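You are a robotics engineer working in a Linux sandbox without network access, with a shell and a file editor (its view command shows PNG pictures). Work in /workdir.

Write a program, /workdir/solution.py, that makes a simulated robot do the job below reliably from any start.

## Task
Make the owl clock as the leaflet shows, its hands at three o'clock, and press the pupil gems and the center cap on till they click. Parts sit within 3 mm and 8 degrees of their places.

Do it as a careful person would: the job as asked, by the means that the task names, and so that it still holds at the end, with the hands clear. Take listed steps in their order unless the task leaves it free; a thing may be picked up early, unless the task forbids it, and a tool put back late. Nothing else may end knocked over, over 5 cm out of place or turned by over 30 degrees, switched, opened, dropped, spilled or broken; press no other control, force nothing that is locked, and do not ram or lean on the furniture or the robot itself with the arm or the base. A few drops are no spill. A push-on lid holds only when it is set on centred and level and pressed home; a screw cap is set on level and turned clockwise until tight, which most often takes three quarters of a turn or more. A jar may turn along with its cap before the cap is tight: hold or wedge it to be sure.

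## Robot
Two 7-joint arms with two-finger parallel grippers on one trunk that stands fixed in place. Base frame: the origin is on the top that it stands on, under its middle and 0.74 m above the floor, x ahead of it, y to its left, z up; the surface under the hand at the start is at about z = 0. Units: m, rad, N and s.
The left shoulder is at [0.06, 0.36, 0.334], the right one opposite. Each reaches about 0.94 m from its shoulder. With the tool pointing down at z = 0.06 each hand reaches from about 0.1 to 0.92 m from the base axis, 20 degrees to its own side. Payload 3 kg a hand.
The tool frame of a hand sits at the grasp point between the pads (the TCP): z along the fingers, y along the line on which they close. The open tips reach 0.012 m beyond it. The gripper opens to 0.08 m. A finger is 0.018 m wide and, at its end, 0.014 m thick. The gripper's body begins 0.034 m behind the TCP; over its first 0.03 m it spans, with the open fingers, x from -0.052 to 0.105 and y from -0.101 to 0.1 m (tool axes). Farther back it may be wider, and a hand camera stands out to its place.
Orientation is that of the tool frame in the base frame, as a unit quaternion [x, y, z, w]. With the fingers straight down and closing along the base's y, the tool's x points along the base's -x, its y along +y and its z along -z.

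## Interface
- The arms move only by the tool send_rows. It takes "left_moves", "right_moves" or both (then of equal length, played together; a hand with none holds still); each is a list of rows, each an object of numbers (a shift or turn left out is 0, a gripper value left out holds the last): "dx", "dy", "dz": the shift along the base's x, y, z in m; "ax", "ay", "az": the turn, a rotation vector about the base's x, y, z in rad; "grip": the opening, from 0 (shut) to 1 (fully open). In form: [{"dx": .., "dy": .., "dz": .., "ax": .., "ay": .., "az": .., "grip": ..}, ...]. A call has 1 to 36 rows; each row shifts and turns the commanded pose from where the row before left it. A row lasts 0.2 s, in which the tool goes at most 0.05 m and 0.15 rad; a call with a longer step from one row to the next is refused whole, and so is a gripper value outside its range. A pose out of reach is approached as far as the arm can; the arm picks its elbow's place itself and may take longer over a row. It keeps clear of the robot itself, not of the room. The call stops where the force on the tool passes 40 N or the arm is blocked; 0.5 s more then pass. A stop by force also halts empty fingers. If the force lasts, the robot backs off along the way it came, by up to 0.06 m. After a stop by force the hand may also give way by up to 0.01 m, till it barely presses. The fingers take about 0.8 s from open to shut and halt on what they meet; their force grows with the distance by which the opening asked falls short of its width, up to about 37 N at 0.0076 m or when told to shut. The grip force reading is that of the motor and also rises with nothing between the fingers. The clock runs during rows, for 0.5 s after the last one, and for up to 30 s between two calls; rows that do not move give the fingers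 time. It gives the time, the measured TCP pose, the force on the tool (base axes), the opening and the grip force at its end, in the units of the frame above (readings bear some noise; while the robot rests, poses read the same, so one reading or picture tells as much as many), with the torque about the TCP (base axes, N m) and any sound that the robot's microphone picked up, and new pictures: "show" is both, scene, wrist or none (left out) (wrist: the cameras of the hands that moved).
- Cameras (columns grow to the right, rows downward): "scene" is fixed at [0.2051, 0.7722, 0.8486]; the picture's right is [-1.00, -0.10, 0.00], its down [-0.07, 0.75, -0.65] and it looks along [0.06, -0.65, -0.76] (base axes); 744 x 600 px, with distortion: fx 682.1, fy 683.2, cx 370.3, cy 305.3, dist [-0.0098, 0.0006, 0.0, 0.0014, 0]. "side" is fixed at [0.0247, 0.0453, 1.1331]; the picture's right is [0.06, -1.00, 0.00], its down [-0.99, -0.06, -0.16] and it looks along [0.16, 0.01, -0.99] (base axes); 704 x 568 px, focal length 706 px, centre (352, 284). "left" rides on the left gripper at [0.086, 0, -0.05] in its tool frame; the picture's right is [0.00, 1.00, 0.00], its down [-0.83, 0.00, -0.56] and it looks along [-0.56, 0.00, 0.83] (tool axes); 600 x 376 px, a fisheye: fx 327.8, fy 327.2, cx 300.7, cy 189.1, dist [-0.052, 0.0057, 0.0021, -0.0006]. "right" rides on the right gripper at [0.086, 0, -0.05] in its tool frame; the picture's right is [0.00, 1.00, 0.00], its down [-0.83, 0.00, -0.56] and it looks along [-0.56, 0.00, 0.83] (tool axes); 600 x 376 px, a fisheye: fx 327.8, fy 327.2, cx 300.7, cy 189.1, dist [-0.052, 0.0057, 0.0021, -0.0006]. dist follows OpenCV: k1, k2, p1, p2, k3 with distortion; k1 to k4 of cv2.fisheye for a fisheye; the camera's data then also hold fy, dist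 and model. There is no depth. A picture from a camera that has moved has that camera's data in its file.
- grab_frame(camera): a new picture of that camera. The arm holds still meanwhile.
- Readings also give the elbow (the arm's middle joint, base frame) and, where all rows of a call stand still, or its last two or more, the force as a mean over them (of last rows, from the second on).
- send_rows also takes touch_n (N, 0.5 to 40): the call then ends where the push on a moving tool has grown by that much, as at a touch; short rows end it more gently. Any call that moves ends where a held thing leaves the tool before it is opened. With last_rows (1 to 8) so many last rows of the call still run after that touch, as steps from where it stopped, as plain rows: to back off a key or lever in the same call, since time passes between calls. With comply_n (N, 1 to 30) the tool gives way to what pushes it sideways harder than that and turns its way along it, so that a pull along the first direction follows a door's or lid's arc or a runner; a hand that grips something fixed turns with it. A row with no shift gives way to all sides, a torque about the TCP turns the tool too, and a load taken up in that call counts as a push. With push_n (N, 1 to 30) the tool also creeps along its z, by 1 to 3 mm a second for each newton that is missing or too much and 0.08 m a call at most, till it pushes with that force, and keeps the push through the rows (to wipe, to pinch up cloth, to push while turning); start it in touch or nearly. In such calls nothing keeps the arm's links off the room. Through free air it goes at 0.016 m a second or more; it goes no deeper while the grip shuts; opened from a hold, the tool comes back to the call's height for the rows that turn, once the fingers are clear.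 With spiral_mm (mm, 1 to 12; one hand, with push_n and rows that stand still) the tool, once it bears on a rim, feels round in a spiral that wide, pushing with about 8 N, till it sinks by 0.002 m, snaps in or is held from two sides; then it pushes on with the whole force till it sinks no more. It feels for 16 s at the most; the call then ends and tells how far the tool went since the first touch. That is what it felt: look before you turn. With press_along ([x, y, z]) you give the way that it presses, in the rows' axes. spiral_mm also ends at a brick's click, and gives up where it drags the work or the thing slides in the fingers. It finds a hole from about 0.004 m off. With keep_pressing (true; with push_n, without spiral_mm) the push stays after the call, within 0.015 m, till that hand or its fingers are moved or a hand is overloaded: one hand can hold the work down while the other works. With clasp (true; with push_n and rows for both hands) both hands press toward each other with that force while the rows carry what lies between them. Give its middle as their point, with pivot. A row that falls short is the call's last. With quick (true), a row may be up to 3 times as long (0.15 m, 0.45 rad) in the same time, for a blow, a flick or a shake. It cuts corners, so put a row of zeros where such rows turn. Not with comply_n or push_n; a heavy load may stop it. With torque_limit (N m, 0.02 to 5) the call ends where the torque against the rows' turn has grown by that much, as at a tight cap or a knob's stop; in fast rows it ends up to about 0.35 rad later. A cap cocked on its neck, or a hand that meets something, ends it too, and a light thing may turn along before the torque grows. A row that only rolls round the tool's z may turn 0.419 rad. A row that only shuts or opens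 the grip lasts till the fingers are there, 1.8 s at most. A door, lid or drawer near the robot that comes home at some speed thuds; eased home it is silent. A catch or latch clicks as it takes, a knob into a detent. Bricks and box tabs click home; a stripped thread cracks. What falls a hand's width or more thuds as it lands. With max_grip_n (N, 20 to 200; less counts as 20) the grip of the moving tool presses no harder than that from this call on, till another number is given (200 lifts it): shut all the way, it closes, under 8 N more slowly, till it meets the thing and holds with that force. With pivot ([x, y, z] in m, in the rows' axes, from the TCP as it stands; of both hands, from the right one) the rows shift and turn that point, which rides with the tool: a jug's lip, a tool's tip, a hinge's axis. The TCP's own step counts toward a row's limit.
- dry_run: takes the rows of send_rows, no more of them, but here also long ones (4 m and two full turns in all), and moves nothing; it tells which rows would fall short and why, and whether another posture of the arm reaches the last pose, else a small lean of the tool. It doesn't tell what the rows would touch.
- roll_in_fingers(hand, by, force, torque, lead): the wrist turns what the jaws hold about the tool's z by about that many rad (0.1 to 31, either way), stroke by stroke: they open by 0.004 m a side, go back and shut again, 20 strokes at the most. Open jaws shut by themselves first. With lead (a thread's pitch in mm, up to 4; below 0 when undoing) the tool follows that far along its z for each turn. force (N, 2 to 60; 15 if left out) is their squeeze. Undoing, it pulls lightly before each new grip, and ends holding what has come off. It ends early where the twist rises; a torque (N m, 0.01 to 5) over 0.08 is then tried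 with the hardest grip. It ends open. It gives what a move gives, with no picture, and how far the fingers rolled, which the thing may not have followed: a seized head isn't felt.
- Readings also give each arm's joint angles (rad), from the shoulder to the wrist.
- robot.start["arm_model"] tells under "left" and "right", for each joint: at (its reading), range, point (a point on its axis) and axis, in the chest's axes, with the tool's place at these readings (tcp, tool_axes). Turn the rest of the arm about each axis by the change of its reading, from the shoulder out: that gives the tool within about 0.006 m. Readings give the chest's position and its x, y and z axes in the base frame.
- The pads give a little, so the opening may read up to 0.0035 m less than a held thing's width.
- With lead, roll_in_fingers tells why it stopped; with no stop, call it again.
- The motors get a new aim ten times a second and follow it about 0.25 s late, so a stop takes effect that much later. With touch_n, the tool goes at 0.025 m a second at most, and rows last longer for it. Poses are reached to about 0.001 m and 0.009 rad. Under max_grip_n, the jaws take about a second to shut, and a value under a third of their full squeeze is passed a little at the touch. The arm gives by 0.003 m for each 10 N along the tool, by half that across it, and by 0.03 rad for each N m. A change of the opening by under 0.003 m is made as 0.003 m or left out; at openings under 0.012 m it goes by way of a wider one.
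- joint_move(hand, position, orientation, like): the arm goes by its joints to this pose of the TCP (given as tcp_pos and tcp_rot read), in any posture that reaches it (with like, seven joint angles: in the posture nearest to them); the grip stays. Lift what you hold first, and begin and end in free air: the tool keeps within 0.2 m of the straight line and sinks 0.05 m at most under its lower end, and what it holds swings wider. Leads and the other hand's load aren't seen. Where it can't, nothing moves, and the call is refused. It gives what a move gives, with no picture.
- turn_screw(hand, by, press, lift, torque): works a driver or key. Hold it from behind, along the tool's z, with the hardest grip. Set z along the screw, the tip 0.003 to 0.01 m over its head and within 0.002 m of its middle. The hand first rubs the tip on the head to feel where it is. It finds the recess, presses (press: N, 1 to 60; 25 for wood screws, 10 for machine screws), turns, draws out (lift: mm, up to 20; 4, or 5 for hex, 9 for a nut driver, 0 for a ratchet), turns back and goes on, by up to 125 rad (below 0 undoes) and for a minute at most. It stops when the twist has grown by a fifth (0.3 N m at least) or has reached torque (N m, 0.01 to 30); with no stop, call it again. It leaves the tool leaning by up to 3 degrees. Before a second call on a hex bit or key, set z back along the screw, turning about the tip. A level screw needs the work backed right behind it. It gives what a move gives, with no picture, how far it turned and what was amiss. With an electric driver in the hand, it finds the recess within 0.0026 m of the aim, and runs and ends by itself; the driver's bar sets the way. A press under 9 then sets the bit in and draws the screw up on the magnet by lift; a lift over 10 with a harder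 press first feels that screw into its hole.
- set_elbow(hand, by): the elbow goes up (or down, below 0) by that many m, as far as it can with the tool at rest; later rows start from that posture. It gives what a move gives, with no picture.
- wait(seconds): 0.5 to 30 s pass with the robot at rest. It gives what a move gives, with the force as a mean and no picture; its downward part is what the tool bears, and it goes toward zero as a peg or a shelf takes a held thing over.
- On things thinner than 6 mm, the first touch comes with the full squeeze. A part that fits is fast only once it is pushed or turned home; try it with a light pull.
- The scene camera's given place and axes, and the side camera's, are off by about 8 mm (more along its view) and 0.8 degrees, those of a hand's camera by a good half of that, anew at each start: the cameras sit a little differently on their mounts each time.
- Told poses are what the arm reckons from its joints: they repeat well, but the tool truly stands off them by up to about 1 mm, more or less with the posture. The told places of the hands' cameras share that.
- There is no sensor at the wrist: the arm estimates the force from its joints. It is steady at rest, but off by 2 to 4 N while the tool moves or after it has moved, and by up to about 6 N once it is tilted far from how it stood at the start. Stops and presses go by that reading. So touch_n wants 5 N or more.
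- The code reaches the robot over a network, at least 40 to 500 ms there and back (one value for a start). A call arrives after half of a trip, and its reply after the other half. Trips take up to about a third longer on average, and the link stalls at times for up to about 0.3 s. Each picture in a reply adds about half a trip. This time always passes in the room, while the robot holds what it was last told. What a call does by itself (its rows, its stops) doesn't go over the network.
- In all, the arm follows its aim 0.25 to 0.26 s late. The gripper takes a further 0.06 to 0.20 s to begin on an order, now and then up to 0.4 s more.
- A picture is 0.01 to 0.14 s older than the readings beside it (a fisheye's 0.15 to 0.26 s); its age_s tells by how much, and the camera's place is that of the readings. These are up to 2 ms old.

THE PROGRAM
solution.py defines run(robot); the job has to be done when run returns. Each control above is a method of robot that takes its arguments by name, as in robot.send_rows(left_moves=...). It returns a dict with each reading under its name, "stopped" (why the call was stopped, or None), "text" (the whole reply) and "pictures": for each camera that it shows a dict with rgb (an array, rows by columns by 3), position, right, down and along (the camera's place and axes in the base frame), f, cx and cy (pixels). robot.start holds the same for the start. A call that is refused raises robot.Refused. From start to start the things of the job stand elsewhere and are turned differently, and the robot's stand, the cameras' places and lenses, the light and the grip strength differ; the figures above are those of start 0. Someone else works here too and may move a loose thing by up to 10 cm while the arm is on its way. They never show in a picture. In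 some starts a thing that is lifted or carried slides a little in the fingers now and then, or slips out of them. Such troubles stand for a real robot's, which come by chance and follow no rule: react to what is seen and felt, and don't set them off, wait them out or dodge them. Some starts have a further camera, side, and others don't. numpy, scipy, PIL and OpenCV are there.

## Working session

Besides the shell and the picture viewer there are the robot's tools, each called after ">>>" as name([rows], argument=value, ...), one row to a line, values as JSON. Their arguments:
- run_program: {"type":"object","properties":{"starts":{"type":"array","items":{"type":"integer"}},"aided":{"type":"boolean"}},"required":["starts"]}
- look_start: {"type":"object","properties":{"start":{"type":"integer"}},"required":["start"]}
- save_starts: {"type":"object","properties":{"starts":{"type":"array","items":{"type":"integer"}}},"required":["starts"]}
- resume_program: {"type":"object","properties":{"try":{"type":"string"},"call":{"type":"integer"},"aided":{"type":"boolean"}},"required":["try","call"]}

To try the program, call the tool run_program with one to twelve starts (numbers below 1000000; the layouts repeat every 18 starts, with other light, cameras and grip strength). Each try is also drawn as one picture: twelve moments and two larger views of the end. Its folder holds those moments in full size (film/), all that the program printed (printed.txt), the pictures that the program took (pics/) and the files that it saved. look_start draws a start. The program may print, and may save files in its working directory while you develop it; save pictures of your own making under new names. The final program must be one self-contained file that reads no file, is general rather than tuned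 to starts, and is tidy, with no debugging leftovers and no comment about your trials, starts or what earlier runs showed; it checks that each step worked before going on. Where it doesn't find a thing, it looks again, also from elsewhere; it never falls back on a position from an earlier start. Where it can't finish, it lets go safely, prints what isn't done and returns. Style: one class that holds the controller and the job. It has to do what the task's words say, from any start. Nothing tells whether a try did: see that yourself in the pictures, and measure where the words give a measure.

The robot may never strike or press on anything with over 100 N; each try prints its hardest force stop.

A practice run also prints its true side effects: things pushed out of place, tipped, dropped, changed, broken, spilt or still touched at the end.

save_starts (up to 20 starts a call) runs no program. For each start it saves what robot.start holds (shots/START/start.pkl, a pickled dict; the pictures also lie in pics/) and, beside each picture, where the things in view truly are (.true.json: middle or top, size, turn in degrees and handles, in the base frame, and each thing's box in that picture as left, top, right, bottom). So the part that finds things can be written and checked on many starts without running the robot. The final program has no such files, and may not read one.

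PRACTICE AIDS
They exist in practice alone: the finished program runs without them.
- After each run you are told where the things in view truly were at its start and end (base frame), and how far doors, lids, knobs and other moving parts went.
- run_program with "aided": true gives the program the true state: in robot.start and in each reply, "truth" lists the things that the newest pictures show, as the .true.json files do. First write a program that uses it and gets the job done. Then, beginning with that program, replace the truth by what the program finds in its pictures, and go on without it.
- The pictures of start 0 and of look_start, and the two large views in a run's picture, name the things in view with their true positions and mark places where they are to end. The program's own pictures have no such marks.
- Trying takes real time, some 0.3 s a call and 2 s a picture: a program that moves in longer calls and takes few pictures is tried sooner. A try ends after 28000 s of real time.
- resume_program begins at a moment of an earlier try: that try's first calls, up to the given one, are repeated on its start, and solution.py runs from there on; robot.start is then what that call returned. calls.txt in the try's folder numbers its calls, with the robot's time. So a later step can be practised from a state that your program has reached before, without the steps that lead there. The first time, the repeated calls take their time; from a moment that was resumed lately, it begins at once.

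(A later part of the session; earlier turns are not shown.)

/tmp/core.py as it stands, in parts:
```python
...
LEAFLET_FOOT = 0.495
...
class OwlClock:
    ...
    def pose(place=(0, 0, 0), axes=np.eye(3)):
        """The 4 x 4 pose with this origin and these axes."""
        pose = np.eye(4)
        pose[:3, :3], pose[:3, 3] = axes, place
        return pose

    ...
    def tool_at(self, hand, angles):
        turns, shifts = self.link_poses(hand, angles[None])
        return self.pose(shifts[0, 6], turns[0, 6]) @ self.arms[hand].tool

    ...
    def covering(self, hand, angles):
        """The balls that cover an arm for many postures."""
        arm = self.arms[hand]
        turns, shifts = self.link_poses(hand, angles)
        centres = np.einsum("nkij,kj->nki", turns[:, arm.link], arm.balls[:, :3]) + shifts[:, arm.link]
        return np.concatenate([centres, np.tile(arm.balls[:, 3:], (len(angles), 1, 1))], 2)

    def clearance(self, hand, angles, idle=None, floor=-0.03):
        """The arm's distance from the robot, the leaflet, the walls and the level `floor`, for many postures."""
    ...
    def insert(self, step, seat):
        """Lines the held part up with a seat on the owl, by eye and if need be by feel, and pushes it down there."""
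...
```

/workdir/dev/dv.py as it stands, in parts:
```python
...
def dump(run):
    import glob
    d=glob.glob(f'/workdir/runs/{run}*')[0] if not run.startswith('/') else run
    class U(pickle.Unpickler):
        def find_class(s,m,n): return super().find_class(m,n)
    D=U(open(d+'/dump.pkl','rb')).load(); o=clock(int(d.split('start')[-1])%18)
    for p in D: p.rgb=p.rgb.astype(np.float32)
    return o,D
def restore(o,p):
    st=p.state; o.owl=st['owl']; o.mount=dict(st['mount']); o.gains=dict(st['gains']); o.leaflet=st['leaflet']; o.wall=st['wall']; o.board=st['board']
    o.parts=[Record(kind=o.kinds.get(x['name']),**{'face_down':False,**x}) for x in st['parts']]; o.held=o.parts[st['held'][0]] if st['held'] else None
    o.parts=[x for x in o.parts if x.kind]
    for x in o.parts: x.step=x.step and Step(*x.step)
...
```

```bash
cd /workdir && cat src/10_head.py src/30_class.py src/82_look.py src/85_job.py
```

```text
"""Builds the owl clock of the leaflet, part by part, with two arms and their hand cameras."""
from collections import namedtuple
from types import SimpleNamespace as Record

import cv2
import numpy as np
from scipy.sparse.csgraph import shortest_path
from scipy.spatial.transform import Rotation

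MM = 0.001
UP = np.array([0.0, 0.0, 1.0])
HANDS = ("left", "right")

# The robot: tool axes with the fingers down, and the hand camera in the tool frame.
DOWN = np.diag([-1.0, 1.0, -1.0])
LENS = np.array([0.086, 0.0, -0.05])
GAZE = np.array([-0.562, 0.0, 0.827])
MOUNT_SLACK = np.array([3 * MM, 3 * MM, 6 * MM, 0.01, 0.01, 0.01])
FULL_OPENING = 0.08
TIP, PAD = 12.3 * MM, 8.5 * MM
TIP_GAP, JAW_GAP, SQUEEZE, WALL = 2 * MM, 5 * MM, 1.2 * MM, 9 * MM
FINGER_ROOM = 0.03
PUSH_FORCE, PRESS_FORCE = 12, 20
TRAVEL_HEIGHT = 0.115
AWKWARD, CRAMPED = 7, 100
HEADINGS = np.arange(16) * np.pi / 8
PITCHES, TIPPING_PITCHES = (-0.35, -0.15, 0, 0.15, 0.3, 0.5, 0.7, 0.8, 0.9), (-1.25, -1.1, -0.9, -0.5, 1.1)

# The room: where the leaflet, the front wall and its shelf begin, and how far the right wall and the parts
# may be from the board's middle.
LEAFLET_FOOT = 0.495
ROOM_DEPTH = 0.68
SHELF_FRONT, SHELF_BOTTOM = 0.37, 0.66
WALL_DISTANCE, TABLE_REACH = 0.71, 0.55
LEAFLET_WIDTH, LEAFLET_SLOPE = 0.42, 1.37
BOARD_TOP, DIAL_TOP = 0.009, 0.034
BOARD_COLOUR = np.array([1.088, 1.02, 0.9], np.float32)

# Where the dial lies when the owl is in the board's middle, and the places on the owl by which it can be slid.
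OWL_HOME = np.array([-34, 0, 0]) * MM
SHAFT, EYE_PEG = np.array([0, 0, 20]) * MM, np.array([109.1, 34, 11]) * MM

# How far a thing's pose may be off, along and about x, y and z: if it lies flat, if it may lie any way,
# if it is on its pegs, and (in the tool's axes) if it has slid between the fingers.
FLAT = np.array([5 * MM, 5 * MM, 0.7 * MM, 0.003, 0.003, 0.2])
ANY_WAY = np.array([5 * MM, 5 * MM, 5 * MM, 0.2, 0.2, 0.2])
PEGGED = np.array([0.4 * MM, 0.4 * MM, 3 * MM, 0.02, 0.02, 0.15])
SLIDE = np.array([3 * MM, 0.2 * MM, 3 * MM, 0.01, 0.1, 0.01])

# Colours, in a plane of log RGB that leaves out brightness: hue and its spread in degrees, least and full strength,
# and the difference between the channels below which a dark pixel counts less.
CHROMA = np.array([[0.816, 0.0], [-0.408, 0.707], [-0.408, -0.707]], np.float32)
COLOURS = {"purple": (-75, 22, 0.1, 0.28, 20), "pink": (-26, 17, 0.06, 0.2, 30), "orange": (33, 9, 0.5, 0.75, 20),
           "yellow": (53, 9, 0.35, 0.65, 20), "teal": (179, 18, 0.12, 0.32, 20), "red": (-2, 10, 0.22, 0.45, 20),
           "blue": (-145, 18, 0.1, 0.32, 12), "gold": (40, 18, 0.3, 0.9, 20)}

# The leaflet's steps, in order: the part, its place on the owl in mm (from the dial's middle, x toward the head,
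# y to the left, z up), its turn in degrees, the top of its pegs, and whether it is pressed till it clicks.
PLATE = -0.4
Step = namedtuple("Step", "name place turn peg click", defaults=(0, 8.3, False))
STEPS = (
    Step("wing", (13.9, 75.45, PLATE), -2), Step("wing", (13.9, -75.45, PLATE), 2),
    Step("foot", (-73.2, 30, PLATE)), Step("foot", (-73.2, -30, PLATE)),
    Step("beak", (72.5, 0, PLATE)),
    Step("yellow eye", (109.1, 34, PLATE), peg=17.3), Step("teal eye", (109.1, -34, PLATE), peg=17.3),
    Step("gem", (109.1, 34, PLATE + 9), peg=17.3, click=True),
    Step("gem", (109.1, -34, PLATE + 9), peg=17.3, click=True),
    Step("hour hand", (0, 0, 0.8), -90, 28), Step("minute hand", (0, 0, 9.8), 0, 28),
    Step("cap", (0, 0, 18.8), peg=28, click=True),
)
POINTERS = ("hour hand", "minute hand")


class OwlClock:
    """Moves the arms, reads the pictures and does the job."""

    def __init__(self, robot):
        self.robot = robot
        self.state = robot.start
        self.random = np.random.default_rng(0)
        self.arms = {hand: self.arm_model(hand) for hand in HANDS}
        self.aim = {hand: self.tool(hand) for hand in HANDS}
        self.mount = {hand: np.zeros(6) for hand in HANDS}
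        self.active = None
        self.owl = None
        self.berth = None
        self.leaflet = (-1.0, 1.0)
        self.wall = -0.53
        self.gains = {hand: np.ones(3, np.float32) for hand in HANDS}
        self.body = self.owl_shape()
        self.kinds = self.part_shapes()
        self.board = None
        self.parts = []
        self.held = None
        self.clicked = False
        self.failures = []
        self.bumps = []
        self.doubted = []

    # ------------------------------------------------------------------ looking

    def look(self, place, distance, hands=HANDS, unlike=(), slant=0.4):
        """A picture of a place, from a side and with a turn of the hand unlike those of earlier pictures; or None."""
        heading, pitch, far = self.lattice(HEADINGS, [-0.1, 0.15, 0.4, 0.7], [distance, distance + 0.06]).T
        poses = self.stances(heading, pitch)
        gaze = poses[:, :3, :3] @ GAZE
        poses[:, :3, 3] = place - gaze * far[:, None] - poses[:, :3, :3] @ LENS
        poses[:, 2, 3] = np.maximum(poses[:, 2, 3], TRAVEL_HEIGHT)
        costs = 2 * np.abs(np.arccos(-gaze[:, 2]) - slant) + 8 * (far - distance)
        for earlier in unlike:
            costs += 8 * np.maximum(0.5 - np.arccos(np.clip(gaze @ earlier.told[:3, 2], -1, 1)), 0)
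            costs += 0.5 * np.maximum(poses[:, :3, 1] @ earlier.tool[:3, 1], 0)
        ways = []
        for hand in [self.active] if self.held else hands:
            angles, strain = self.postures(hand, poses)
            effort = 0.1 * np.abs(angles - self.joints(hand)).max(1) if hand == self.active else 0.6
            ways += [Record(total=total, hand=hand, above=angles[k], pose=poses[k])
                     for k, total in enumerate(costs + strain + effort) if np.isfinite(total)]
        for _ in ways[:6]:
            way = min(ways, key=lambda way: way.total + self.setbacks(way.hand, way.pose))
            if self.reach(way):
                return self.snap(way.hand)
        return None

    def find_owl(self, hands=HANDS):
        """Looks for the owl from several places; the picture that shows it, or None."""
        pictures = []
        for y in (0.05 if self.owl is None else self.owl[1, 3], 0.2, -0.1, 0.35, -0.25):
            picture = self.look(np.array([0.32, y, 0.0]), 0.4, hands, pictures[-1:], 0.15)
            if picture is not None:
                pictures.append(picture)
                if self.spot_owl(picture):
                    return picture
        return None

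    def calibrate(self, hand):
        """Measures how a camera sits on its hand: roughly from afar, then from four sides of the owl."""
        def fit(pictures, apparent):
            return self.fit(self.body, self.laid(self.owl, DIAL_TOP), pictures, FLAT, (8, 8, 5, 3, 2, 2),
                            apparent=np.array(apparent))

        for _ in range(4):
            self.mount[hand], pictures, apparent = np.zeros(6), [], []
            overview = self.find_owl([hand])
            if overview is not None:
                self.owl = fit([overview], [self.owl[:3, 3]]).pose
            for distance, slant in ((0.2, 0.3), (0.16, 0.55), (0.16, 0.55), (0.17, 0.4)):
                picture = self.look(self.placed(self.owl, [0.02, 0, 0]), distance, [hand], pictures, slant)
                if picture is not None and self.spot_owl(picture):
                    pictures.append(picture)
                    apparent.append(self.owl[:3, 3])
            if len(pictures) > 2:
                together = fit(pictures, apparent)
                if min(together.shares) > 0.6:
                    self.owl = together.pose
                    return True
        return False

    def survey(self):
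        """Finds the owl and the board, calibrates both cameras and takes stock of the parts."""
        first = self.find_owl(["left"])
        if first is None:
            return False
        self.spot_board([first])
        for hand, side in zip(HANDS, (1, -1)):
            if not self.calibrate(hand):
                return False
            places = self.board.pose[:3, 3] + np.array([[-0.05, 0, 0], [0, 0.22 * side, 0]])
            pictures = list(filter(None, [self.look(place, 0.36, [hand], slant=0.15) for place in places]))
            if hand == "left":
                self.spot_board(pictures)
            for picture in pictures:
                self.balance(picture)
                self.notice(picture)
        return True

    def search(self, name, near):
        """Looks for a missing part near a place and all over the table, then again with the owl slid aside."""
        places = [near] + [self.board.pose[:3, 3] + [x, y, 0] for x in (0.02, -0.19) for y in (0, 0.25, -0.25)]
        seen = [[] for _ in places]
        for again, least in enumerate((0.25, 0.05)):
            if again:
                way = near - self.owl[:3, 3]
                self.make_room((self.owl[None, :3, 3] + 0.07 * way / max(np.linalg.norm(way), 0.07)) * [1, 1, 0])
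            for place, pictures in zip(places, seen):
                picture = self.look(place * [1, 1, 0], 0.28, unlike=pictures, slant=0.2)
                if picture is not None:
                    pictures.append(picture)
                    self.keep_track(picture, name, least)
                    if self.loose(name):
                        return

    def keep_track(self, picture, *wanted):
        """Brings the owl and the loose parts up to date with a picture."""
        in_view = self.sample(1 - self.blind(picture), self.project(picture, self.owl[None, None, :3, 3])).any()
        if in_view and not self.fit_owl([picture], self.owl):
            self.spot_owl(picture)
        self.notice(picture, *wanted)

    def shows_back(self, part, pictures):
        """Whether the side taken for a part's face is its back: a disc's white one, or a wing's without white marks."""
        contrasts = {True: [], False: []}
        for picture in pictures if part.name == "wing" else []:
            facing = self.facing(picture, part.pose)
            middle = self.shadow(picture, [self.solid(self.box(-14, 14, -7, 7), 9 * (facing > 0))], part.pose)
            green = picture.rgb[middle > self.hidden(picture, part), 1] + 6
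            if abs(facing) > 0.15 and len(green) > max(0.8 * middle.sum(), 100):
                contrasts[facing > 0].append(np.percentile(green, 96) / np.median(green))
        return (part.kind.look == "white" or max(contrasts[True], default=np.inf) < 1.25
                or max(contrasts[False], default=0) > 1.25)

    def inspect(self, part):
        """Measures how a part lies from two close views; forgets it if it isn't there."""
        blobs, pictures, least = [], [], max(0.7 - 0.1 * self.doubts(part.pose), 0.5)
        place = np.minimum(self.placed(part.pose, part.kind.middle), [1, 1, DIAL_TOP])
        for turn in range(5):
            picture = self.look(place, 0.18, [pictures[0].hand] if len(pictures) == 1 else HANDS, pictures)
            pictures += filter(None, [picture])
            near = [blob for blob in self.blobs(picture, part.kind, part)
                    if np.linalg.norm(blob.place - place) < 0.13] if picture else []
            if near:
                blobs.append(min(near, key=lambda blob: np.linalg.norm(blob.place - place)))
                place = blobs[-1].place
                fit = self.recognise(part.kind, blobs[-2:], part)
                if len(blobs) > 1 and fit.support > least:
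                    part.pose, part.flat = fit.pose, fit.flat
                    part.face_down = self.shows_back(part, [blob.picture for blob in blobs[-2:]])
                    self.keep_track(picture)
                    return True
            elif turn > len(blobs):
                break
        self.doubted.append(part.pose[:3, 3])
        self.forget(part)
        return False

    def blade_turn(self, part, seat, picture):
        """How far from its seat's direction the picture shows a clock hand's blade; 0 if it shows none."""
        blade = self.solid(self.lattice(np.linspace(15, 27, 7), [-2, 0, 2]), 1.6)
        turns = np.radians(np.arange(-180, 180, 3))
        points = np.array([self.placed(self.moved(seat, 0, UP * turn), blade) for turn in turns])
        cue = self.cue(picture, part.kind.look, self.sample(picture.rgb, self.project(picture, points))).mean(1)
        return turns[(cue - 0.001 * np.abs(turns)).argmax()] * (cue.max() > 0.6)

    def seated(self, part, step, *pictures):
        """Whether these pictures together show the part down on its seat; notes how far it is turned there."""
        pictures = list(filter(None, pictures))
        if not pictures or not self.fit_owl(pictures, self.owl):
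            return False
        seat = self.owl @ self.seat(step)
        turn = self.blade_turn(part, seat, pictures[-1]) if step.name in POINTERS else 0
        fit = self.fit_part(part, self.moved(seat, 0, UP * turn), pictures, PEGGED, (6, 3, 2))
        off = self.offset(self.moved(seat, 0, UP * turn), fit.pose)
        part.askew = turn + off[5]
        borne_out = fit.points > 15 and fit.support > (0.3 if step.click else 0.6)
        return borne_out and np.linalg.norm(off[:3]) < 2.5 * MM and np.linalg.norm(off[3:5]) < 0.09

    def confirm(self, part, step):
        """Checks a part that was just put on, if need be from another side too, and counts it as fitted if home."""
        first = self.snap(self.active)
        if (self.seated(part, step, first)
                or self.seated(part, step, self.look(part.pose[:3, 3], 0.18, unlike=[first], slant=0.6))):
            part.step, part.pose = step, self.owl @ self.seat(step)
        return part.step is step

    # ------------------------------------------------------------------ handling a part

    def approach(self, hand, goal, stride=0.02, touch=12):
        """Moves on till a touch, and makes up for part of what the tool stood off."""
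        self.aim[hand] = self.moved(self.aim[hand], 0.6 * self.offset(self.aim[hand], self.tool(hand))[:3])
        return self.glide(hand, goal, stride, touch_n=touch)

    def push(self, hand, force, **options):
        """Pushes straight down with this force."""
        self.send(hand, [{}] * 14, push_n=force, press_along=(-UP).tolist(), **options)

    def holding(self):
        """Whether the fingers still stand as far apart as the held part is wide."""
        return self.held is not None and abs(self.opening(self.active) + SQUEEZE - self.held.width) < 4 * MM

    def pick(self, part, grasp):
        """Takes the part, watching it on the way down, and lifts it; true if it is held as planned."""
        hand = grasp.hand
        if not self.reach(grasp):
            return False
        self.jaws(hand, grasp.width + 2 * JAW_GAP)
        planned, back, pictures = part.pose, self.retreat(grasp.pose), []
        slack = FLAT if part.flat else ANY_WAY * [1, 1, 0.4, 0.15, 0.15, 1]
        for height in (0.06, 0.025, 0):
            target = part.pose @ np.linalg.inv(planned) @ grasp.pose
            goal = self.moved(target, back * height)
< truncated lines 291-315 >
....way_out(part, picture.tool)
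        if out.any():
            self.glide(hand, self.moved(self.aim[hand], out + UP * 1.5 * MM), 0.005)
        self.glide(hand, self.moved(self.aim[hand], back * 0.03), 0.01)
        self.glide(hand, self.moved(self.aim[hand], back * max(TRAVEL_HEIGHT - self.aim[hand][2, 3], 0)), 0.025)
        return self.holding() and abs(part.width - grasp.width) < 3 * MM

    def let_go(self, hand, width):
        """Stops bearing down, opens the fingers a little from this width and draws them back along the pads."""
        if self.held:
            self.held.pose, self.held = self.tool(hand) @ self.held.hold, None
        self.glide(hand, self.moved(self.aim[hand], UP * max(self.offset(self.aim[hand], self.tool(hand))[2], 0)))
        self.jaws(hand, width + 2 * JAW_GAP)
        self.glide(hand, self.moved(self.aim[hand], self.retreat(self.aim[hand]) * 0.049), 0.025)

    def follow_hold(self, picture):
        """Measures whether the held part has slid in the fingers, and takes that into account; true if it has.

        Of a gem or the cap only two short edges show between the fingers, so both must have moved.
        """
        part = self.held
        expected, axes = picture.tool @ part.sight, picture.tool[:3, :3]
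        if part.kind.small:
            misses = self.fit_part(part, expected, [picture], SLIDE / 100, (4,), axes).misses
            if (misses < 2.5).sum() > 0.3 * len(misses):
                return False
        fit = self.fit_part(part, expected, [picture], SLIDE, (14, 8, 4, 2), axes)
        sight = np.linalg.inv(picture.tool) @ fit.pose
        ray = (part.sight[:3, 3] - LENS) / np.linalg.norm(part.sight[:3, 3] - LENS)
        slid = self.offset(self.moved(part.sight, part.sight[:3, :3] @ part.kind.middle),
                           self.moved(sight, sight[:3, :3] @ part.kind.middle))
        plain = np.r_[slid[:3] - 0.65 * ray * (ray @ slid[:3]), slid[3:] * part.kind.area ** 0.5 * 0.4]
        if fit.support < 0.55 or np.linalg.norm(plain) < 0.9 * MM:
            return False
        part.hold, part.sight = sight @ np.linalg.inv(part.sight) @ part.hold, sight
        return True

    def lay(self, step):
        """Lays the held part down on a clear place of the board or, failing that, on whatever is under it."""
        hand, part = self.active, self.held
        for _ in range(5):
            ways = self.ways(hand, self.layings(part, part, step, self.clearings(part))) if self.holding() else []
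            if ways and self.reach(ways[0]) and self.holding():
                picture = self.snap(hand)
                if not self.follow_hold(picture) and self.glide(hand, self.moved(ways[0].pose, UP * 0.05), 0.02):
                    self.approach(hand, self.moved(ways[0].pose, UP * 0.01))
                    self.approach(hand, self.moved(ways[0].pose, -UP * 2 * MM), 0.003, 6)
                    if self.offset(ways[0].pose, self.tool(hand))[2] < 8 * MM:
                        break
                    self.failures.append((hand, ways[0].pose))
        else:
            if self.holding():
                self.approach(hand, self.moved(self.aim[hand], UP * (TIP - self.aim[hand][2, 3])), touch=8)
        self.let_go(hand, part.width)
        self.wipe_off(hand, part.width)
        part.kind = self.kinds[part.name]

    def wipe_off(self, hand, width):
        """Feels whether a part that was let go clings to a finger; if so, sets it down again and wipes it off."""
        above, down = self.aim[hand], -self.retreat(self.aim[hand])
        for _ in range(3):
            self.jaws(hand, 0)
            if self.opening(hand) < 4 * MM:
                break
            self.approach(hand, self.moved(above, down * 0.035))
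            self.approach(hand, self.moved(above, down * 0.052), 0.003, 6)
            self.jaws(hand, width + 2 * JAW_GAP)
            self.approach(hand, self.moved(self.aim[hand], -UP * 2 * MM), MM, 6)
            self.glide(hand, above, 0.025)

    def put_on(self, step):
        """Sets the held part on its pegs, pushes it home and lets go; true if it went there."""
        hand, part = self.active, self.held
        for _ in range(1 if part.kind.small else 4):
            ways = self.ways(hand, self.seatings(part, part, step)) if self.holding() else []
            if ways and self.reach(ways[0]) and self.insert(step, np.linalg.inv(self.owl) @ ways[0].pose @ part.hold):
                self.let_go(hand, part.width)
                return True
        return False

    def insert(self, step, seat):
        """Lines the held part up with a seat on the owl, by eye and if need be by feel, and pushes it down there."""
        hand, part, pictures = self.active, self.held, []
        entry = step.peg * MM - seat[2, 3]

        def tool(height):
            return self.moved(self.owl @ seat @ np.linalg.inv(part.hold), UP * height)

        def short():
            return self.offset(tool(0), self.tool(hand))[2]

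        for height in (0.05, entry + 0.014):
            if not self.glide(hand, tool(height), 0.02) or not self.holding():
                return False
            pictures.append(self.snap(hand))
            if self.follow_hold(pictures[-1]) and part.kind.small:
                return False
            if not self.fit_owl(pictures, self.owl):
                self.find_owl()
                return False
        self.clicked = False
        for height in (entry + 0.007, entry + 0.002):
            if not self.approach(hand, tool(height)) and (self.state["stopped"] or not self.holding()):
                return False
        if self.approach(hand, tool(3.5 * MM), 0.003, 10):
            self.approach(hand, tool(-1.5 * MM), 0.0015, 10)
        for again in (False, True):
            if again and self.holding() and short() > 4 * MM and not self.clicked:
                self.push(hand, PUSH_FORCE, spiral_mm=3.5)
            if self.holding() and not (self.clicked if step.click else short() < 2 * MM):
                self.push(hand, PRESS_FORCE if step.click and short() < 4.5 * MM else PUSH_FORCE)
        if self.holding() and (self.clicked or short() < 2.5 * MM):
            return True
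        self.glide(hand, self.moved(self.aim[hand], UP * (entry + 0.015)), 0.015)
        return False

    def hover(self, place, headings):
        """Brings a hand over a place, fingers down and with one of these headings; its pose at that place, or None."""
        poses = self.stances(headings, 0)
        poses[:, :3, 3] = place
        options = [Record(pose=pose, cost=0.1 * (1 + pose[0, 0])) for pose in poses]
        ways = [way for hand in HANDS for way in self.ways(hand, options)]
        way = min(ways, key=lambda way: way.total + (way.hand != self.active), default=None)
        return way.pose if way and self.reach(way) else None

    def press(self, part, step):
        """Presses a part on its seat with the shut fingertips; true if it clicks or, pressed hard, stands home."""
        pose = self.hover(self.placed(self.owl @ self.seat(step), UP * (part.kind.skin[:, 2].max() + TIP)), HEADINGS)
        if pose is None:
            return False
        hand = self.active
        self.jaws(hand, 0)
        self.approach(hand, self.moved(pose, UP * 8 * MM))
        self.approach(hand, self.moved(pose, -UP * 4 * MM), 0.003, 8)
        for force in (PUSH_FORCE, PRESS_FORCE, PRESS_FORCE + 5):
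            if not self.clicked and self.offset(pose, self.tool(hand))[2] > -2 * MM:
                self.push(hand, force)
        home = abs(self.offset(pose, self.tool(hand))[2]) < 1.8 * MM
        self.glide(hand, self.moved(self.aim[hand], UP * 0.049), 0.025)
        return self.clicked or home

    def guide(self, place, headings, width, moves):
        """Grips an upright hub or peg from above, takes it through these shifts and turns, and lets go."""
        pose = self.hover(place, headings)
        if pose is not None:
            self.jaws(self.active, width + 2 * JAW_GAP)
            if self.glide(self.active, self.moved(pose, UP * 0.035), 0.02) and self.approach(self.active, pose):
                self.jaws(self.active, 0)
                for shift, turn in moves:
                    if not self.glide(self.active, self.moved(pose, shift, UP * turn), 0.005, touch_n=20):
                        break
            self.let_go(self.active, width)

    def set_time(self):
        """Turns the clock hands that are on the shaft, by the flats of their hubs, till they point as they should."""
        stack = [part for step in STEPS for part in self.parts if part.step is step and not any(step.place[:2])]
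        pointers, pictures = [part for part in stack if part.name in POINTERS], []
        for _ in range(10 * bool(pointers)):
            pictures = list(filter(None, [self.look(self.owl[:3, 3], 0.18, unlike=pictures, slant=0.15)]))
            if not pictures or not all([self.seated(part, part.step, pictures[0]) for part in pointers]):
                continue
            part = next((part for part in pointers if abs(part.askew) > 0.07), None)
            if part is None:
                break
            headings = self.heading(part.pose) + part.askew + HEADINGS[1::2]
            if part is not pointers[-1]:
                upper_blade = self.heading(pointers[-1].pose) + pointers[-1].askew
                headings = headings[np.abs(np.cos(headings - upper_blade)) > 0.85]
            lift = UP * 1.5 * MM * (part is stack[-1])
            self.guide(self.placed(part.pose, UP * (3.3 * MM + TIP)), headings, 18 * MM,
                       [(lift, 0), (lift, -np.clip(part.askew, -1, 1))])

    def make_room(self, points, needed=0.012):
        """If these points lack the needed room, slides the owl till they and the loose parts lie free."""
        cell, corner = 2 * MM, self.owl[:2, 3] - 0.5
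        plate = self.plan_view(self.body[0][1], self.owl, cell, corner, (500, 500))
        gaps = cv2.distanceTransform(1 - plate, cv2.DIST_L2, 5) * cell
        skins = [self.placed(part.pose, part.kind.skin) for part in self.parts if not part.step]
        home = (self.placed(self.board.pose, OWL_HOME) - self.owl[:3, 3]) * [1, 1, 0]

        def gap(points, shift):
            cells = np.clip((points[:, :2] - shift[:2] - corner) / cell, 0, 499).astype(int)
            return min(gaps[cells[:, 0], cells[:, 1]].min(), FINGER_ROOM)

        def worth(shift):
            return 3 * gap(points, shift) + sum(gap(skin, shift) for skin in skins) - 0.1 * np.linalg.norm(shift - home)

        shifts = home + np.vstack([self.solid(self.circle(far, count=16), 0) for far in (0, 14, 27, 40)])
        shift = max(shifts[shifts[:, 0] < home[0] + 0.016], key=worth)
        in_the_way = gap(points, 0 * shift) < needed and points[:, 2].min() < DIAL_TOP - WALL
        if not in_the_way or np.linalg.norm(shift) < 0.012 or self.find_owl() is None:
            return False
        found = self.slide_owl(self.pose(self.owl[:3, 3] + shift, self.board.pose[:3, :3]))
        self.berth, self.doubted = self.owl[:3, 3], []
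        return found

    def slide_owl(self, goal):
        """Slides the owl by its shaft, about which it swivels, and squares it by an eye's peg; true if seen after."""
        for handle, width in ((SHAFT, 8 * MM), (EYE_PEG, 18 * MM)):
            way = self.placed(goal, handle) - self.placed(self.owl, handle)
            if np.linalg.norm(way) > 0.01:
                self.guide(self.placed(self.owl, handle + UP * TIP), HEADINGS, width, [(way, 0)])
                if self.find_owl() is None:
                    return False
        return True

    # ------------------------------------------------------------------ the job

    def do_step(self, step):
        """Brings one part to its seat, by way of the board if need be; true once it is seen there."""
        near, detour = self.owl[:3, 3], 2.0
        for _ in range(20):
            if not self.loose(step.name):
                self.search(step.name, near)
            if not self.loose(step.name):
                return False
            goal = self.placed(self.owl, self.seat(step)[:3, 3])
            part = min(self.loose(step.name), key=lambda part: np.linalg.norm(part.pose[:3, 3] - goal))
            found = self.inspect(part)
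            grasp = self.plan(part, step, detour) if found else None
            if grasp is None or grasp.total > AWKWARD:
                strayed = np.linalg.norm(self.owl[:2, 3] - self.berth[:2]) > 0.012
                skin = self.placed(part.pose, part.kind.skin)
                if (found or strayed) and self.make_room(skin, 0.012 if grasp else FINGER_ROOM):
                    grasp = None
            picked = grasp and self.pick(part, grasp)
            if found and not picked:
                self.failures.append((grasp.hand, grasp.pose) if grasp else (self.active, self.aim[self.active]))
            if picked and grasp.final and self.put_on(step):
                fast = not step.click or self.clicked or self.press(part, step) or self.press(part, step)
                if fast and self.confirm(part, step):
                    return True
            elif self.held:
                self.lay(step)
                detour += 2
            near = part.pose[:3, 3]
        return False

    def unseated(self):
        """The parts that were put on, but that views from several sides don't show truly on their seats."""
        unseen, pictures = [part for part in self.parts if part.step], []
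        for turn in range(6):
            if unseen:
                place = self.placed(self.owl, [0.02, 0, 0]) if turn < 3 else unseen[0].pose[:3, 3]
                pictures += filter(None, [self.look(place, 0.2, unlike=pictures, slant=0.5)])
                unseen = [part for part in unseen if turn < 2 or not self.seated(part, part.step, *pictures[-3:])]
        return unseen

    def mend(self):
        """Looks the clock over, puts on anew what has come off the short pegs, and gives the steps not done."""
        unseated = self.unseated()
        for _ in range(2):
            bare = [part for part in unseated if part.step.peg * MM < WALL]
            for part in bare:
                step, part.step = part.step, None
                self.do_step(step)
            unseated = self.unseated() if bare else unseated
        done = [part.step for part in self.parts
                if part.step and abs(part.askew) < 0.12 and all(part is not other for other in unseated)]
        return [step for step in STEPS if step not in done]

    def build(self):
        """Does the leaflet's steps in their order, checks the clock and takes the hands away."""
        if self.survey():
            for step in STEPS:
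                if not self.do_step(step):
                    break
                self.set_time()
        left = self.mend()
        print("Not done: " + ", ".join(step.name for step in left) if left else "The owl clock is made.")
        for hand in HANDS:
            self.park(hand)
```

```bash
cd /workdir && ls runs | tail -15; grep -n SURVEY runs/059_start245/log.txt | cut -c1-400; sed -n 160,175p runs/059_start245/calls.txt | cut -c1-420; cat dev/log.py
```

```text
056_start222
056_start225
056_start231
056_start233
056_start235
058_start235
059_start240
059_start241
059_start242
059_start243
059_start244
059_start245
059_start246
059_start247
060_start245
39:  89 #52 SURVEY -> True
160 262.7 s joint_move
161 263.9 s wait
162 264.2 s grab_frame
163 265.5 s send_rows
164 267.9 s send_rows
165 269.6 s send_rows
166 270.5 s send_rows
167 271.6 s send_rows
168 273.1 s send_rows
169 274.4 s send_rows
170 277.4 s joint_move
171 278.6 s joint_move
172 280.0 s joint_move
173 283.7 s joint_move
174 286.2 s joint_move
175 287.4 s wait
import pickle,sys,copy,traceback,time
np.set_printoptions(precision=1,suppress=True,linewidth=200)
NM={'wing':'owl wing','foot':'owl foot','beak':'owl beak','yellow eye':'yellow eye disc','teal eye':'teal eye disc','gem':'pupil gem','hour hand':'hour hand','minute hand':'minute hand','cap':'center cap'}
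class Spy:
    def __init__(s,r,d): s.r=r; s.d=d; s.start=r.start; s.Refused=r.Refused; s.n=0
    def __getattr__(s,name):
        def call(**k):
            s.n+=1
            try: r=getattr(s.r,name)(**k)
            except s.r.Refused as e: s.d.log('REFUSED',name,str(e)[:60],'\n   from',s.d.joints(k['hand']).round(2).tolist() if 'hand' in k else '','to',np.round(k.get('like',0),2).tolist(),k.get('hand')); raise
            if r.get('truth'): s.d.truth=r['truth']
            if 'fall' in r.get('text','') and 'short' in r['text']: s.d.log('SHORT',r['text'][-200:].replace('\n',' / '))
            if r.get('stopped') or r.get('heard'): s.d.log('REPLY',name,(r.get('stopped') or '')[:90],r.get('heard') or '')
            return r
        return call
class Dev(OwlClock):
    def __init__(s,robot):
        s.f=open('log.txt','w'); s.dump=[]; s.truth=None; s.depth=0
        super().__init__(Spy(robot,s))
    def log(s,*a): print('%4.0f #%d'%(s.state['time_s'],s.robot.n)+' '*s.depth,*a,file=s.f,flush=True)
    def snap(s,hand):
        p=super().snap(hand); p.n=len(s.dump)
        q=copy.copy(p); q.rgb=np.round(p.rgb).astype(np.uint8); q.by=sys._getframe(1).f_code.co_name; q.truth=s.truth
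        q.state=dict(owl=s.owl,mount=copy.deepcopy(s.mount),gains=dict(s.gains),leaflet=s.leaflet,wall=s.wall,board=s.board,held=[i for i,x in enumerate(s.parts) if x is s.held],parts=[{k:(tuple(v) if isinstance(v,Step) else v) for k,v in vars(x).items() if k!='kind'} for x in s.parts])
        s.dump.append(q); return p
    def fit(s,model,pose,pictures,slack,*a,**k):
        f=super().fit(model,pose,pictures,slack,*a,**k); who=sys._getframe(1).f_code.co_name; up=sys._getframe(2).f_code.co_name
        if who!="fits":
            e=s.offset(pose,f.pose)
            if up in('pick','follow_hold'): e=np.r_[e[:3]@pictures[-1].tool[:3,:3],e[3:]@pictures[-1].tool[:3,:3]]
            s.log('fit',up,'owl' if model is s.body else model[0][0],[p.n for p in pictures],'s%.2f n%d'%(f.support,f.points),e[:3]*1e3,np.degrees(e[3:]))
        return f
    def send(s,hand,rows,goal=None,**k):
        ok=super().send(hand,rows,goal,**k)
        if not ok and goal is not None and not s.state['stopped']:
            s.log('FELL',hand,s.joints(hand).round(3).tolist(),s.joints(s.other(hand)).round(3).tolist(),'room %.0f'%(1e3*s.clearance(hand,s.joints(hand)[None])[0]),s.state['text'][:260].replace('\n',' / '))
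        if k or not ok or 'grip' in rows[0]:
            e=s.offset(goal,s.tool(hand)) if goal is not None else np.zeros(6)
            s.log('send',hand[0],ok,' '.join('%s=%s'%(a[:5],b) for a,b in k.items() if a!='press_along') or 'grip'*('grip' in rows[0]),'z%.1f'%(s.tool(hand)[2,3]*1e3),e[:3]*1e3,np.degrees(e[3:]),'F%s'%np.array(s.state[hand+'_ft_force']),'w%.1f'%(s.opening(hand)*1e3))
        return ok
def show(v):
    if isinstance(v,Record):
        if hasattr(v,'above'): return 'way(%s %s tot%.1f g%.1f w%.0f at%s z%s yaw%.0f)'%(v.hand,getattr(v,'final',''),v.total,getattr(v,'cost',0),getattr(v,'width',0)*1e3,(v.pose[:3,3]*1e3).round(),np.round(v.pose[:3,2],2).tolist(),np.degrees(OwlClock.heading(v.pose@np.diag([-1,1,-1,1]))))
        if hasattr(v,'name'): return '%s%s h%.0f l%.0f%s'%(v.name,v.pose[:3,3]*1e3,np.degrees(OwlClock.heading(v.pose)),np.degrees(OwlClock.lean(v.pose)),('' if v.flat else ' TILTED')+' FACEDOWN'*bool(v.face_down))
        if hasattr(v,'rgb'): return 'pic%d'%v.n
        if hasattr(v,'support'): return 'fit s%.2f %s'%(v.support,getattr(v,'flat',''))
    return str(v[0]) if isinstance(v,tuple) else str(v)[:40] if not isinstance(v,(np.ndarray,list)) else '..'
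def wrap(name):
    base=getattr(OwlClock,name)
    def f(s,*a,**k):
        s.depth+=1; r=base(s,*a,**k); s.depth-=1
        if not(name in('reach','look') and r or name=='follow_hold' and not r): s.log(name.upper(),*[show(x) for x in a[:1] if name!='recognise'],'->',show(r))
        if name=='calibrate': s.log('mount',s.mount[a[0]]*1e3)
        if name=='survey': s.log([show(p) for p in s.parts],s.leaflet)
        return r
    setattr(Dev,name,f)
for n in 'reach look find_owl calibrate survey search forget inspect plan pick lay put_on insert seated do_step recognise follow_hold drag press make_room guide wipe_off set_time unseated mend'.split():
    if hasattr(OwlClock,n): wrap(n)
def run(robot):
    d=Dev(robot)
    try: d.build()
    except Exception: traceback.print_exc(); d.log(traceback.format_exc())
    finally: pickle.dump(d.dump,open('dump.pkl','wb'))
```

```bash
cd /workdir && sed -n 40p runs/059_start245/log.txt | grep -o '\] (.*' ; grep -n -B12 -A6 'REPLY joint_move' runs/059_start245/log.txt | cut -c1-200 | head -70; ls runs/060_start245; cat runs/060_start245/printed.txt | cut -c1-700 | head -30; grep -n -A32 'def spot_board' src/75_find.py
```

```text
110- 246 #153  PICK wing[ 239.3 -144.     8.6] h-23 l0 FACEDOWN -> True
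111- 249 #155    REFUSED joint_move it found no way there; nothing moved 
112-   from [0.31, 0.38, 1.15, 2.18, -1.06, 1.92, 0.06] to [-0.42, 1.31, 1.45, 2.42, -1.48, 2.55, -3.14] left
113- 257 #159    fit follow_hold purple [36] s0.78 n138 [ 0.   0.1 -1.3] [0.2 1.1 0.1]
114- 257 #159   FOLLOW_HOLD pic36 -> True
115- 264 #163    fit follow_hold purple [37] s0.89 n158 [-0.2 -0.1  0.7] [-0.2 -0.8  0. ]
116- 268 #165   send l True touch=12 z111.7 [ 0.2 -0.2 -0.1] [-0.1 -0.1  0.1] F[-2.2 -0.3 -1.7] w31.2
117- 270 #166   send l True touch=6 z99.6 [-0.2 -0.3 -0.2] [-0.1 -0.1  0.1] F[-2.1  0.7 -1.8] w31.2
118- 272 #168   send l True grip z99.6 [-0.2 -0.3 -0.2] [-0.1 -0.1  0.1] F[-2.1  0.6 -1.6] w42.2
119- 274 #170    send l True grip z148.8 [0.4 0.1 0. ] [-0.1 -0.1  0.1] F[-1.9  1.3 -1.6] w0.0
120- 274 #170   WIPE_OFF left -> None
121- 274 #170  LAY wing -> None
122: 277 #172     REPLY joint_move stopped (left hand): the force on the tool passed its limit at 40 N (the readings are from 
123- 279 #172    REACH way(left  tot0.3 g0.0 w0 at[388. 235. 134.] z[-0.11, 0.11, -0.99] yaw-45) -> False
124: 279 #173     REPLY joint_move stopped (left hand): the force on the tool passed its limit at 40 N (the readings are from 
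125- 280 #173    REACH way(left  tot0.7 g0.0 w0 at[398. 213. 131.] z[-0.15, 0.36, -0.92] yaw-67) -> False
126- 287 #177   RECOGNISE -> fit s0.06 True
127- 292 #180   RECOGNISE -> fit s0.87 False
128- 292 #180  INSPECT wing[346.6 231.5  24.2] h179 l90 TILTED FACEDOWN -> True
129- 292 #180  PLAN wing[346.6 231.5  24.2] h179 l90 TILTED FACEDOWN -> way(right False tot1.1 g1.0 w9 at[347. 236.  31.] z[-0.0, -0.01, -1.0] yaw179)
130- 308 #186   send r True grip z114.7 [ 0.   0.5 -0.3] [-0.1 -0.2 -0.1] F[-1.  -1.6  0.6] w19.4
--
612-1172 #813  PLAN minute hand[314.7 -56.4  42.4] h46 l180 TILTED -> way(left False tot3.4 g3.4 w18 at[315. -61.  50.] z[-0.02, 0.78, -0.62] yaw-89)
613-1179 #815   send l True grip z115.0 [0.4 0.2 0. ] [0. 0. 0.] F[ 1.   0.9 -1.4] w28.1
614-1181 #818   fit pick blue [178] s0.82 n116 [ 0.7  0.1 -0.4] [-0.7 -0.9 -1.3]
615-1184 #819   send l True touch=12 z76.9 [-0.4  0.3  0.7] [-0.   0.2 -0.2] F[ 0.3  0.5 -2.6] w28.1
616-1185 #821   fit pick blue [178, 179] s0.82 n262 [ 0.4  0.  -0.3] [-0.9 -1.  -1.5]
617-1187 #822   send l True touch=12 z50.8 [ 0.1  0.4 -0.2] [-0.1  0.  -0.2] F[ 0.6  0.9 -0.9] w28.1
618-1189 #824   fit pick blue [178, 179, 180] s0.80 n423 [ 0.5  0.  -0.4] [-0.7 -1.2 -1.3]
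619-1189 #824   fit pick blue [180] s0.75 n159 [ 0.2  0.  -0.1] [ 0.3 -0.3  0.5]
620-1190 #825   send l True grip z50.9 [ 0.   0.4 -0.1] [-0.1  0.  -0.2] F[ 0.6  1.  -1. ] w16.7
621-1192 #827   fit pick blue [181] s0.82 n135 [ 1.  -0.2 -0.2] [ 3.7 -0.9 -1.1]
622-1192 #827   fit pick blue [181] s0.82 n136 [ 0.1 -0.  -0.1] [ 0.  -0.2  0. ]
623-1195 #829  PICK minute hand[314.8 -56.2  43.1] h46 l178 TILTED -> True
624:1198 #831    REPLY joint_move stopped (left hand): the held thing left the tool; the commanded pose is now the measured  
625-1201 #831   REACH way(left  tot15.0 g13.3 w0 at[329. 244.  82.] z[-0.0, -0.89, -0.45] yaw-90) -> False
626-1203 #833   send l True grip z144.3 [ 0.2 -1.4  0.1] [ 0.1  0.1 -0.3] F[-3.6  0.3 -1.6] w28.1
627-1206 #835    send l True grip z192.8 [ 0.1 -1.3 -0.4] [ 0.1  0.  -0.1] F[-1.7  1.5 -1. ] w0.0
628-1206 #835   WIPE_OFF left -> None
629-1206 #835  LAY minute hand -> None
630-1211 #838   RECOGNISE -> fit s0.26 True
calls.txt
film
film.png
pics
printed.txt
solution.py
time_s: 277.3
left_tcp_pos: [0.5552, 0.1482, 0.1973]
left_tcp_rot: [0.783, 0.559, -0.15, 0.227]
left_ft_force: [-2.3, 0.3, 0.8]
left_wrist_torque: [0.06, -0.23, 0.15]
left_opening: 0.0
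left_grasp_force: 22.6
left_joint angles: [-0.89, 0.354, 1.211, 2.372, 0.41, 0.501, -1.979]
left_elbow: [0.2059, 0.4179, 0.6201]
right_tcp_pos: [0.3687, -0.5456, 0.297]
right_tcp_rot: [-0.485, 0.847, -0.041, -0.215]
right_ft_force: [-2.9, -1.8, 0.3]
right_wrist_torque: [-0.1, -0.24, -0.07]
right_opening: 0.0433
right_grasp_force: 0.1
right_joint angles: [-1.133, -0.562, 0.737, 2.599, -0.051, 1.14, -1.525]
right_elbow: [0.061, -0.2311, 0.6342]
chest position: [0.0001, -0.0001, 0.3339]
chest axes: [[1.0, -0.0002, 0.0], [0.0002, 1.0, 0.0], [0.0, 0.0, 1.0]]
72:    def spot_board(self, pictures):
73-        """Measures the board and the leaflet's ends, and takes the board's colour to balance the cameras."""
74-        slab = [self.solid(self.box(-160, 160, -330, 330), 0)]
75-        model = [("pale", slab)]
76-        pose = self.spot(model, BOARD_TOP, pictures, [0.0])
77-        cover = [self.cover(picture, 0) for picture in pictures]
78-        fit = self.fit(model, pose, pictures, FLAT * [1, 1, 0.1, 1, 1, 0.1], cover=cover)
79-        self.board = Record(solids=slab, pose=self.laid(fit.pose, BOARD_TOP))
80-        self.wall, self.berth = self.board.pose[1, 3] - WALL_DISTANCE, self.placed(self.board.pose, OWL_HOME)
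81-        y, z = np.meshgrid(np.arange(-0.7, 0.8, 0.005), [0.02, 0.035, 0.05, 0.065])
82-        pale = self.spread_over(pictures, "pale", np.dstack([LEAFLET_FOOT + 0.008 + z / LEAFLET_SLOPE, y, z])).mean(0)
83-        run = np.convolve(pale - pale.mean(), np.ones(round(LEAFLET_WIDTH / 0.005)), "same")
84-        middle = y[0, np.where(np.abs(y[0] - self.board.pose[1, 3]) < 0.15, run, -np.inf).argmax()]
85-        self.leaflet = middle + np.array([-1, 1]) * (LEAFLET_WIDTH / 2 + 0.01)
86-
87-    def balance(self, picture):
88-        """Sets a camera's colour gains so that the board round the owl has its usual colour."""
89-        pixels = self.project(picture, self.placed(self.board.pose, self.solid(self.circle(125, count=200), 0)))[None]
90-        shown = self.sample(1 - (self.blind(picture) | self.cover(picture, 0)), pixels) > 0
91-        if shown.sum() > 20:
92-            white = np.median(self.sample(picture.rgb, pixels)[shown], 0) / BOARD_COLOUR
93-            self.gains[picture.hand] = white.mean() / white
94-
95-    def blobs(self, picture, kind, but=None):
96-        """Patches of a kind's colour and about its size that no other known thing accounts for."""
97-        cue, known = self.cue(picture, kind.look, picture.rgb), self.blind(picture)
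98-        levels = np.where(self.shadow(picture, self.body[0][1], self.owl, 3), DIAL_TOP, BOARD_TOP)
99-        light = self.shadow(picture, self.body[1][1], self.owl)
100-        for part in self.parts:
101-            if part.step and not part.kind.small and part.name not in POINTERS:
102-                top = self.shadow(picture, [solid[solid[:, 2] > 0] for solid in part.kind.solids], part.pose)
103-                levels[top > 0], light = DIAL_TOP + WALL, light | top
104-                known |= top & (self.cue(picture, part.kind.look, picture.rgb) > 0.3) if kind.look == "dark" else 0
```

```bash
cd /workdir && sed -n 40,42p runs/059_start245/log.txt | rev | cut -c1-120 | rev; cat dev/dv.py | head -50; grep -n -i leaflet runs/060_start245/printed.txt | head; cat dev/resume.py
```

```text
# dev helpers on top of the production core
import sys,os; sys.path[:0]=['/workdir','/tmp']
os.system('cd /workdir; cat src/[0-8]*.py > /tmp/core.py')
from lib import *
from core import *
import core
np.set_printoptions(precision=2,suppress=True,linewidth=170)
class R: pass
def clock(s=1):
    r=R(); r.start=start(s); return OwlClock(r)
def load(run):
    S,T=pickle.load(open(f'/workdir/runs/{run}/shots.pkl','rb')); o=clock()
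    P=[]
    for s in S:
        p=o.picture(s['cam'],s['hand'],s['tool'],s['opening']); p.tag=s['tag']; p.truth=s['truth']; P.append(p)
    return o,P,T
def overlay(o,p,model,pose,k=3,crop=None,reach=2,blind=None,gam=0.8):
    b=o.blind(p) if blind is None else blind
    pts,n,e=o.edges(p,model,pose,reach,b); uv=o.project(p,pts)
    im=(255*(p.rgb/255)**gam).astype(np.uint8)
    if crop: 
        c=o.project(p,pose[:3,3]); M=np.array([[k,0,crop/2-k*c[0]],[0,k,crop/2-k*c[1]]]); size=(crop,crop)
    else: M=np.array([[k,0,0],[0,k,0]],float); size=(int(600*k),int(376*k))
    im=cv2.warpAffine(im,M,size,flags=cv2.INTER_CUBIC); bb=cv2.warpAffine(b,M,size)
    im[(cv2.dilate(bb,np.ones((3,3)))-bb)>0]=(0,120,255)
    for u,nn,ee in zip(uv,n,e):
        ok=abs(ee-u@nn)<1; x=M@[*u,1]
        if 0<=x[0]<size[0]-1 and 0<=x[1]<size[1]-1: im[int(x[1]):int(x[1])+2,int(x[0]):int(x[0])+2]=(0,255,0) if ok else (255,255,255)
    return im
def sheet(ims,n,name='/tmp/v/a.png'):
    ims=list(ims)
    while len(ims)%n: ims.append(ims[0]*0)
    save(name,np.vstack([np.hstack(ims[i:i+n]) for i in range(0,len(ims),n)]))
RUNS=['005_start1','007_start8','007_start6','007_start17','007_start10','007_start5']
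def dump(run):
    import glob
    d=glob.glob(f'/workdir/runs/{run}*')[0] if not run.startswith('/') else run
    class U(pickle.Unpickler):
        def find_class(s,m,n): return super().find_class(m,n)
    D=U(open(d+'/dump.pkl','rb')).load(); o=clock(int(d.split('start')[-1])%18)
    for p in D: p.rgb=p.rgb.astype(np.float32)
    return o,D
def restore(o,p):
    st=p.state; o.owl=st['owl']; o.mount=dict(st['mount']); o.gains=dict(st['gains']); o.leaflet=st['leaflet']; o.wall=st['wall']; o.board=st['board']
    o.parts=[Record(kind=o.kinds.get(x['name']),**{'face_down':False,**x}) for x in st['parts']]; o.held=o.parts[st['held'][0]] if st['held'] else None
    o.parts=[x for x in o.parts if x.kind]
    for x in o.parts: x.step=x.step and Step(*x.step)
def crop(o,p,x,k=4,size=300,gam=0.6):
    c=o.project(p,np.array(x)); M=np.array([[k,0,size/2-k*c[0]],[0,k,size/2-k*c[1]]])
    return cv2.warpAffine((255*(p.rgb/255)**gam).astype(np.uint8),M,(size,size),flags=cv2.INTER_CUBIC)
"""usage: resume.py RUN PICTURE [extra.py ...] -> solution.py that goes on from the state known at that picture (needs shots/START)"""
import sys,pickle,base64,os
sys.path.insert(0,'/workdir/dev')
from dv import *
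run,k=sys.argv[1],int(sys.argv[2]); o,D=dump(run); n=int(run.split('start')[-1])
st=pickle.load(open(f'/workdir/shots/{n}/start.pkl','rb')); st={a:st[a] for a in('arm_model','chest position')}
blob=base64.b64encode(pickle.dumps((st,D[k].state))).decode()
extra=''.join(open(f).read() for f in sys.argv[3:])
open('/tmp/x.py','w').write(open('/workdir/dev/log.py').read()+f'''
import base64
def resumed(robot,cls=None):
    st,S=pickle.loads(base64.b64decode("{blob}"))
    robot.start.update(st); o=(cls or Dev)(robot)
    o.owl=S['owl']; o.mount=S['mount']; o.gains=S['gains']; o.leaflet=S['leaflet']; o.wall=S['wall']; o.board=S['board']; o.berth=o.owl[:3,3]
    o.parts=[Record(kind=o.kinds[x['name']],**{{'face_down':False,**x}}) for x in S['parts']]; o.held=o.parts[S['held'][0]] if S['held'] else None
    for x in o.parts: x.step=x.step and STEPS[STEPS.index(Step(*x.step))]
    o.active=min(HANDS,key=lambda h:-np.abs(o.joints(h)-o.rest_posture(h)).max())
    return o
COUNT=12
def work(d):
    for step in [s for s in STEPS if all(p.step is not s for p in d.parts)][:COUNT]:
        if not d.do_step(step): break
        d.set_time()
def run(robot):
    d=resumed(robot)
    try: work(d)
    except Exception: traceback.print_exc(); d.log(traceback.format_exc())
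    finally: pickle.dump(d.dump,open('dump.pkl','wb'))
'''+extra)
os.system('cd /workdir; ./build.sh /tmp/x.py')bash: rev: command not found
bash: rev: command not found
```

```bash
cd /workdir && cat > /tmp/a.py <<'E'
import sys; sys.path.insert(0,'/workdir/dev')
from dv import *
o,D=dump('059_start245')
p=D[37]; restore(o,p)
print(o.leaflet,o.board.pose[:3,3],p.tool)
q=np.array([-0.89,0.354,1.211,2.372,0.41,0.501,-1.979])
o.state=dict(o.state); o.state['right_joint angles']=[-1.133,-0.562,0.737,2.599,-0.051,1.14,-1.525]
print('clear',o.clearance('left',q[None],floor=0.05))
T=o.tool_at('left',q); print(T)
b=o.covering('left',q[None])[0]; x,y,z,r,_=b.T
print((0.808*(LEAFLET_FOOT-x)+0.589*z-r)[-12:]*1e3)
print('tcp',0.808*(LEAFLET_FOOT-T[0,3])+0.589*T[2,3])
E
python3 /tmp/a.py; cat runs/059_start245/printed.txt | tail -5 | cut -c1-300; ls runs/060_start245/pics runs/060_start245/film; cat runs/060_start245/calls.txt | tail -8
```

```text
[-0.24  0.2 ] [ 0.32 -0.02  0.01] [[ 0.    1.    0.    0.39]
 [ 0.31  0.   -0.95  0.27]
 [-0.95  0.   -0.31  0.16]
 [ 0.    0.    0.    1.  ]]
clear [0.03]
[[ 0.33  0.94  0.02  0.56]
 [ 0.81 -0.27 -0.52  0.15]
 [-0.49  0.19 -0.85  0.2 ]
 [ 0.    0.    0.    1.  ]]
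[179.12 126.58 107.31  84.1  112.42  89.56  66.7   43.84  20.99  69.88  46.73  23.58]
tcp 0.06762749989447078
The owl clock is made.
runs/060_start245/film:
00_0s.png
01_19s.png
02_38s.png
03_64s.png
04_80s.png
05_103s.png
06_126s.png
07_149s.png
08_178s.png
09_222s.png
10_262s.png
11_278s.png

runs/060_start245/pics:
205_scene.json
205_scene.png
206_left.json
206_left.png
165 269.3 s send_rows
166 270.3 s send_rows
167 271.4 s send_rows
168 273.0 s send_rows
169 274.4 s send_rows
170 277.3 s joint_move
171 277.6 s grab_frame
172 278.0 s grab_frame
```

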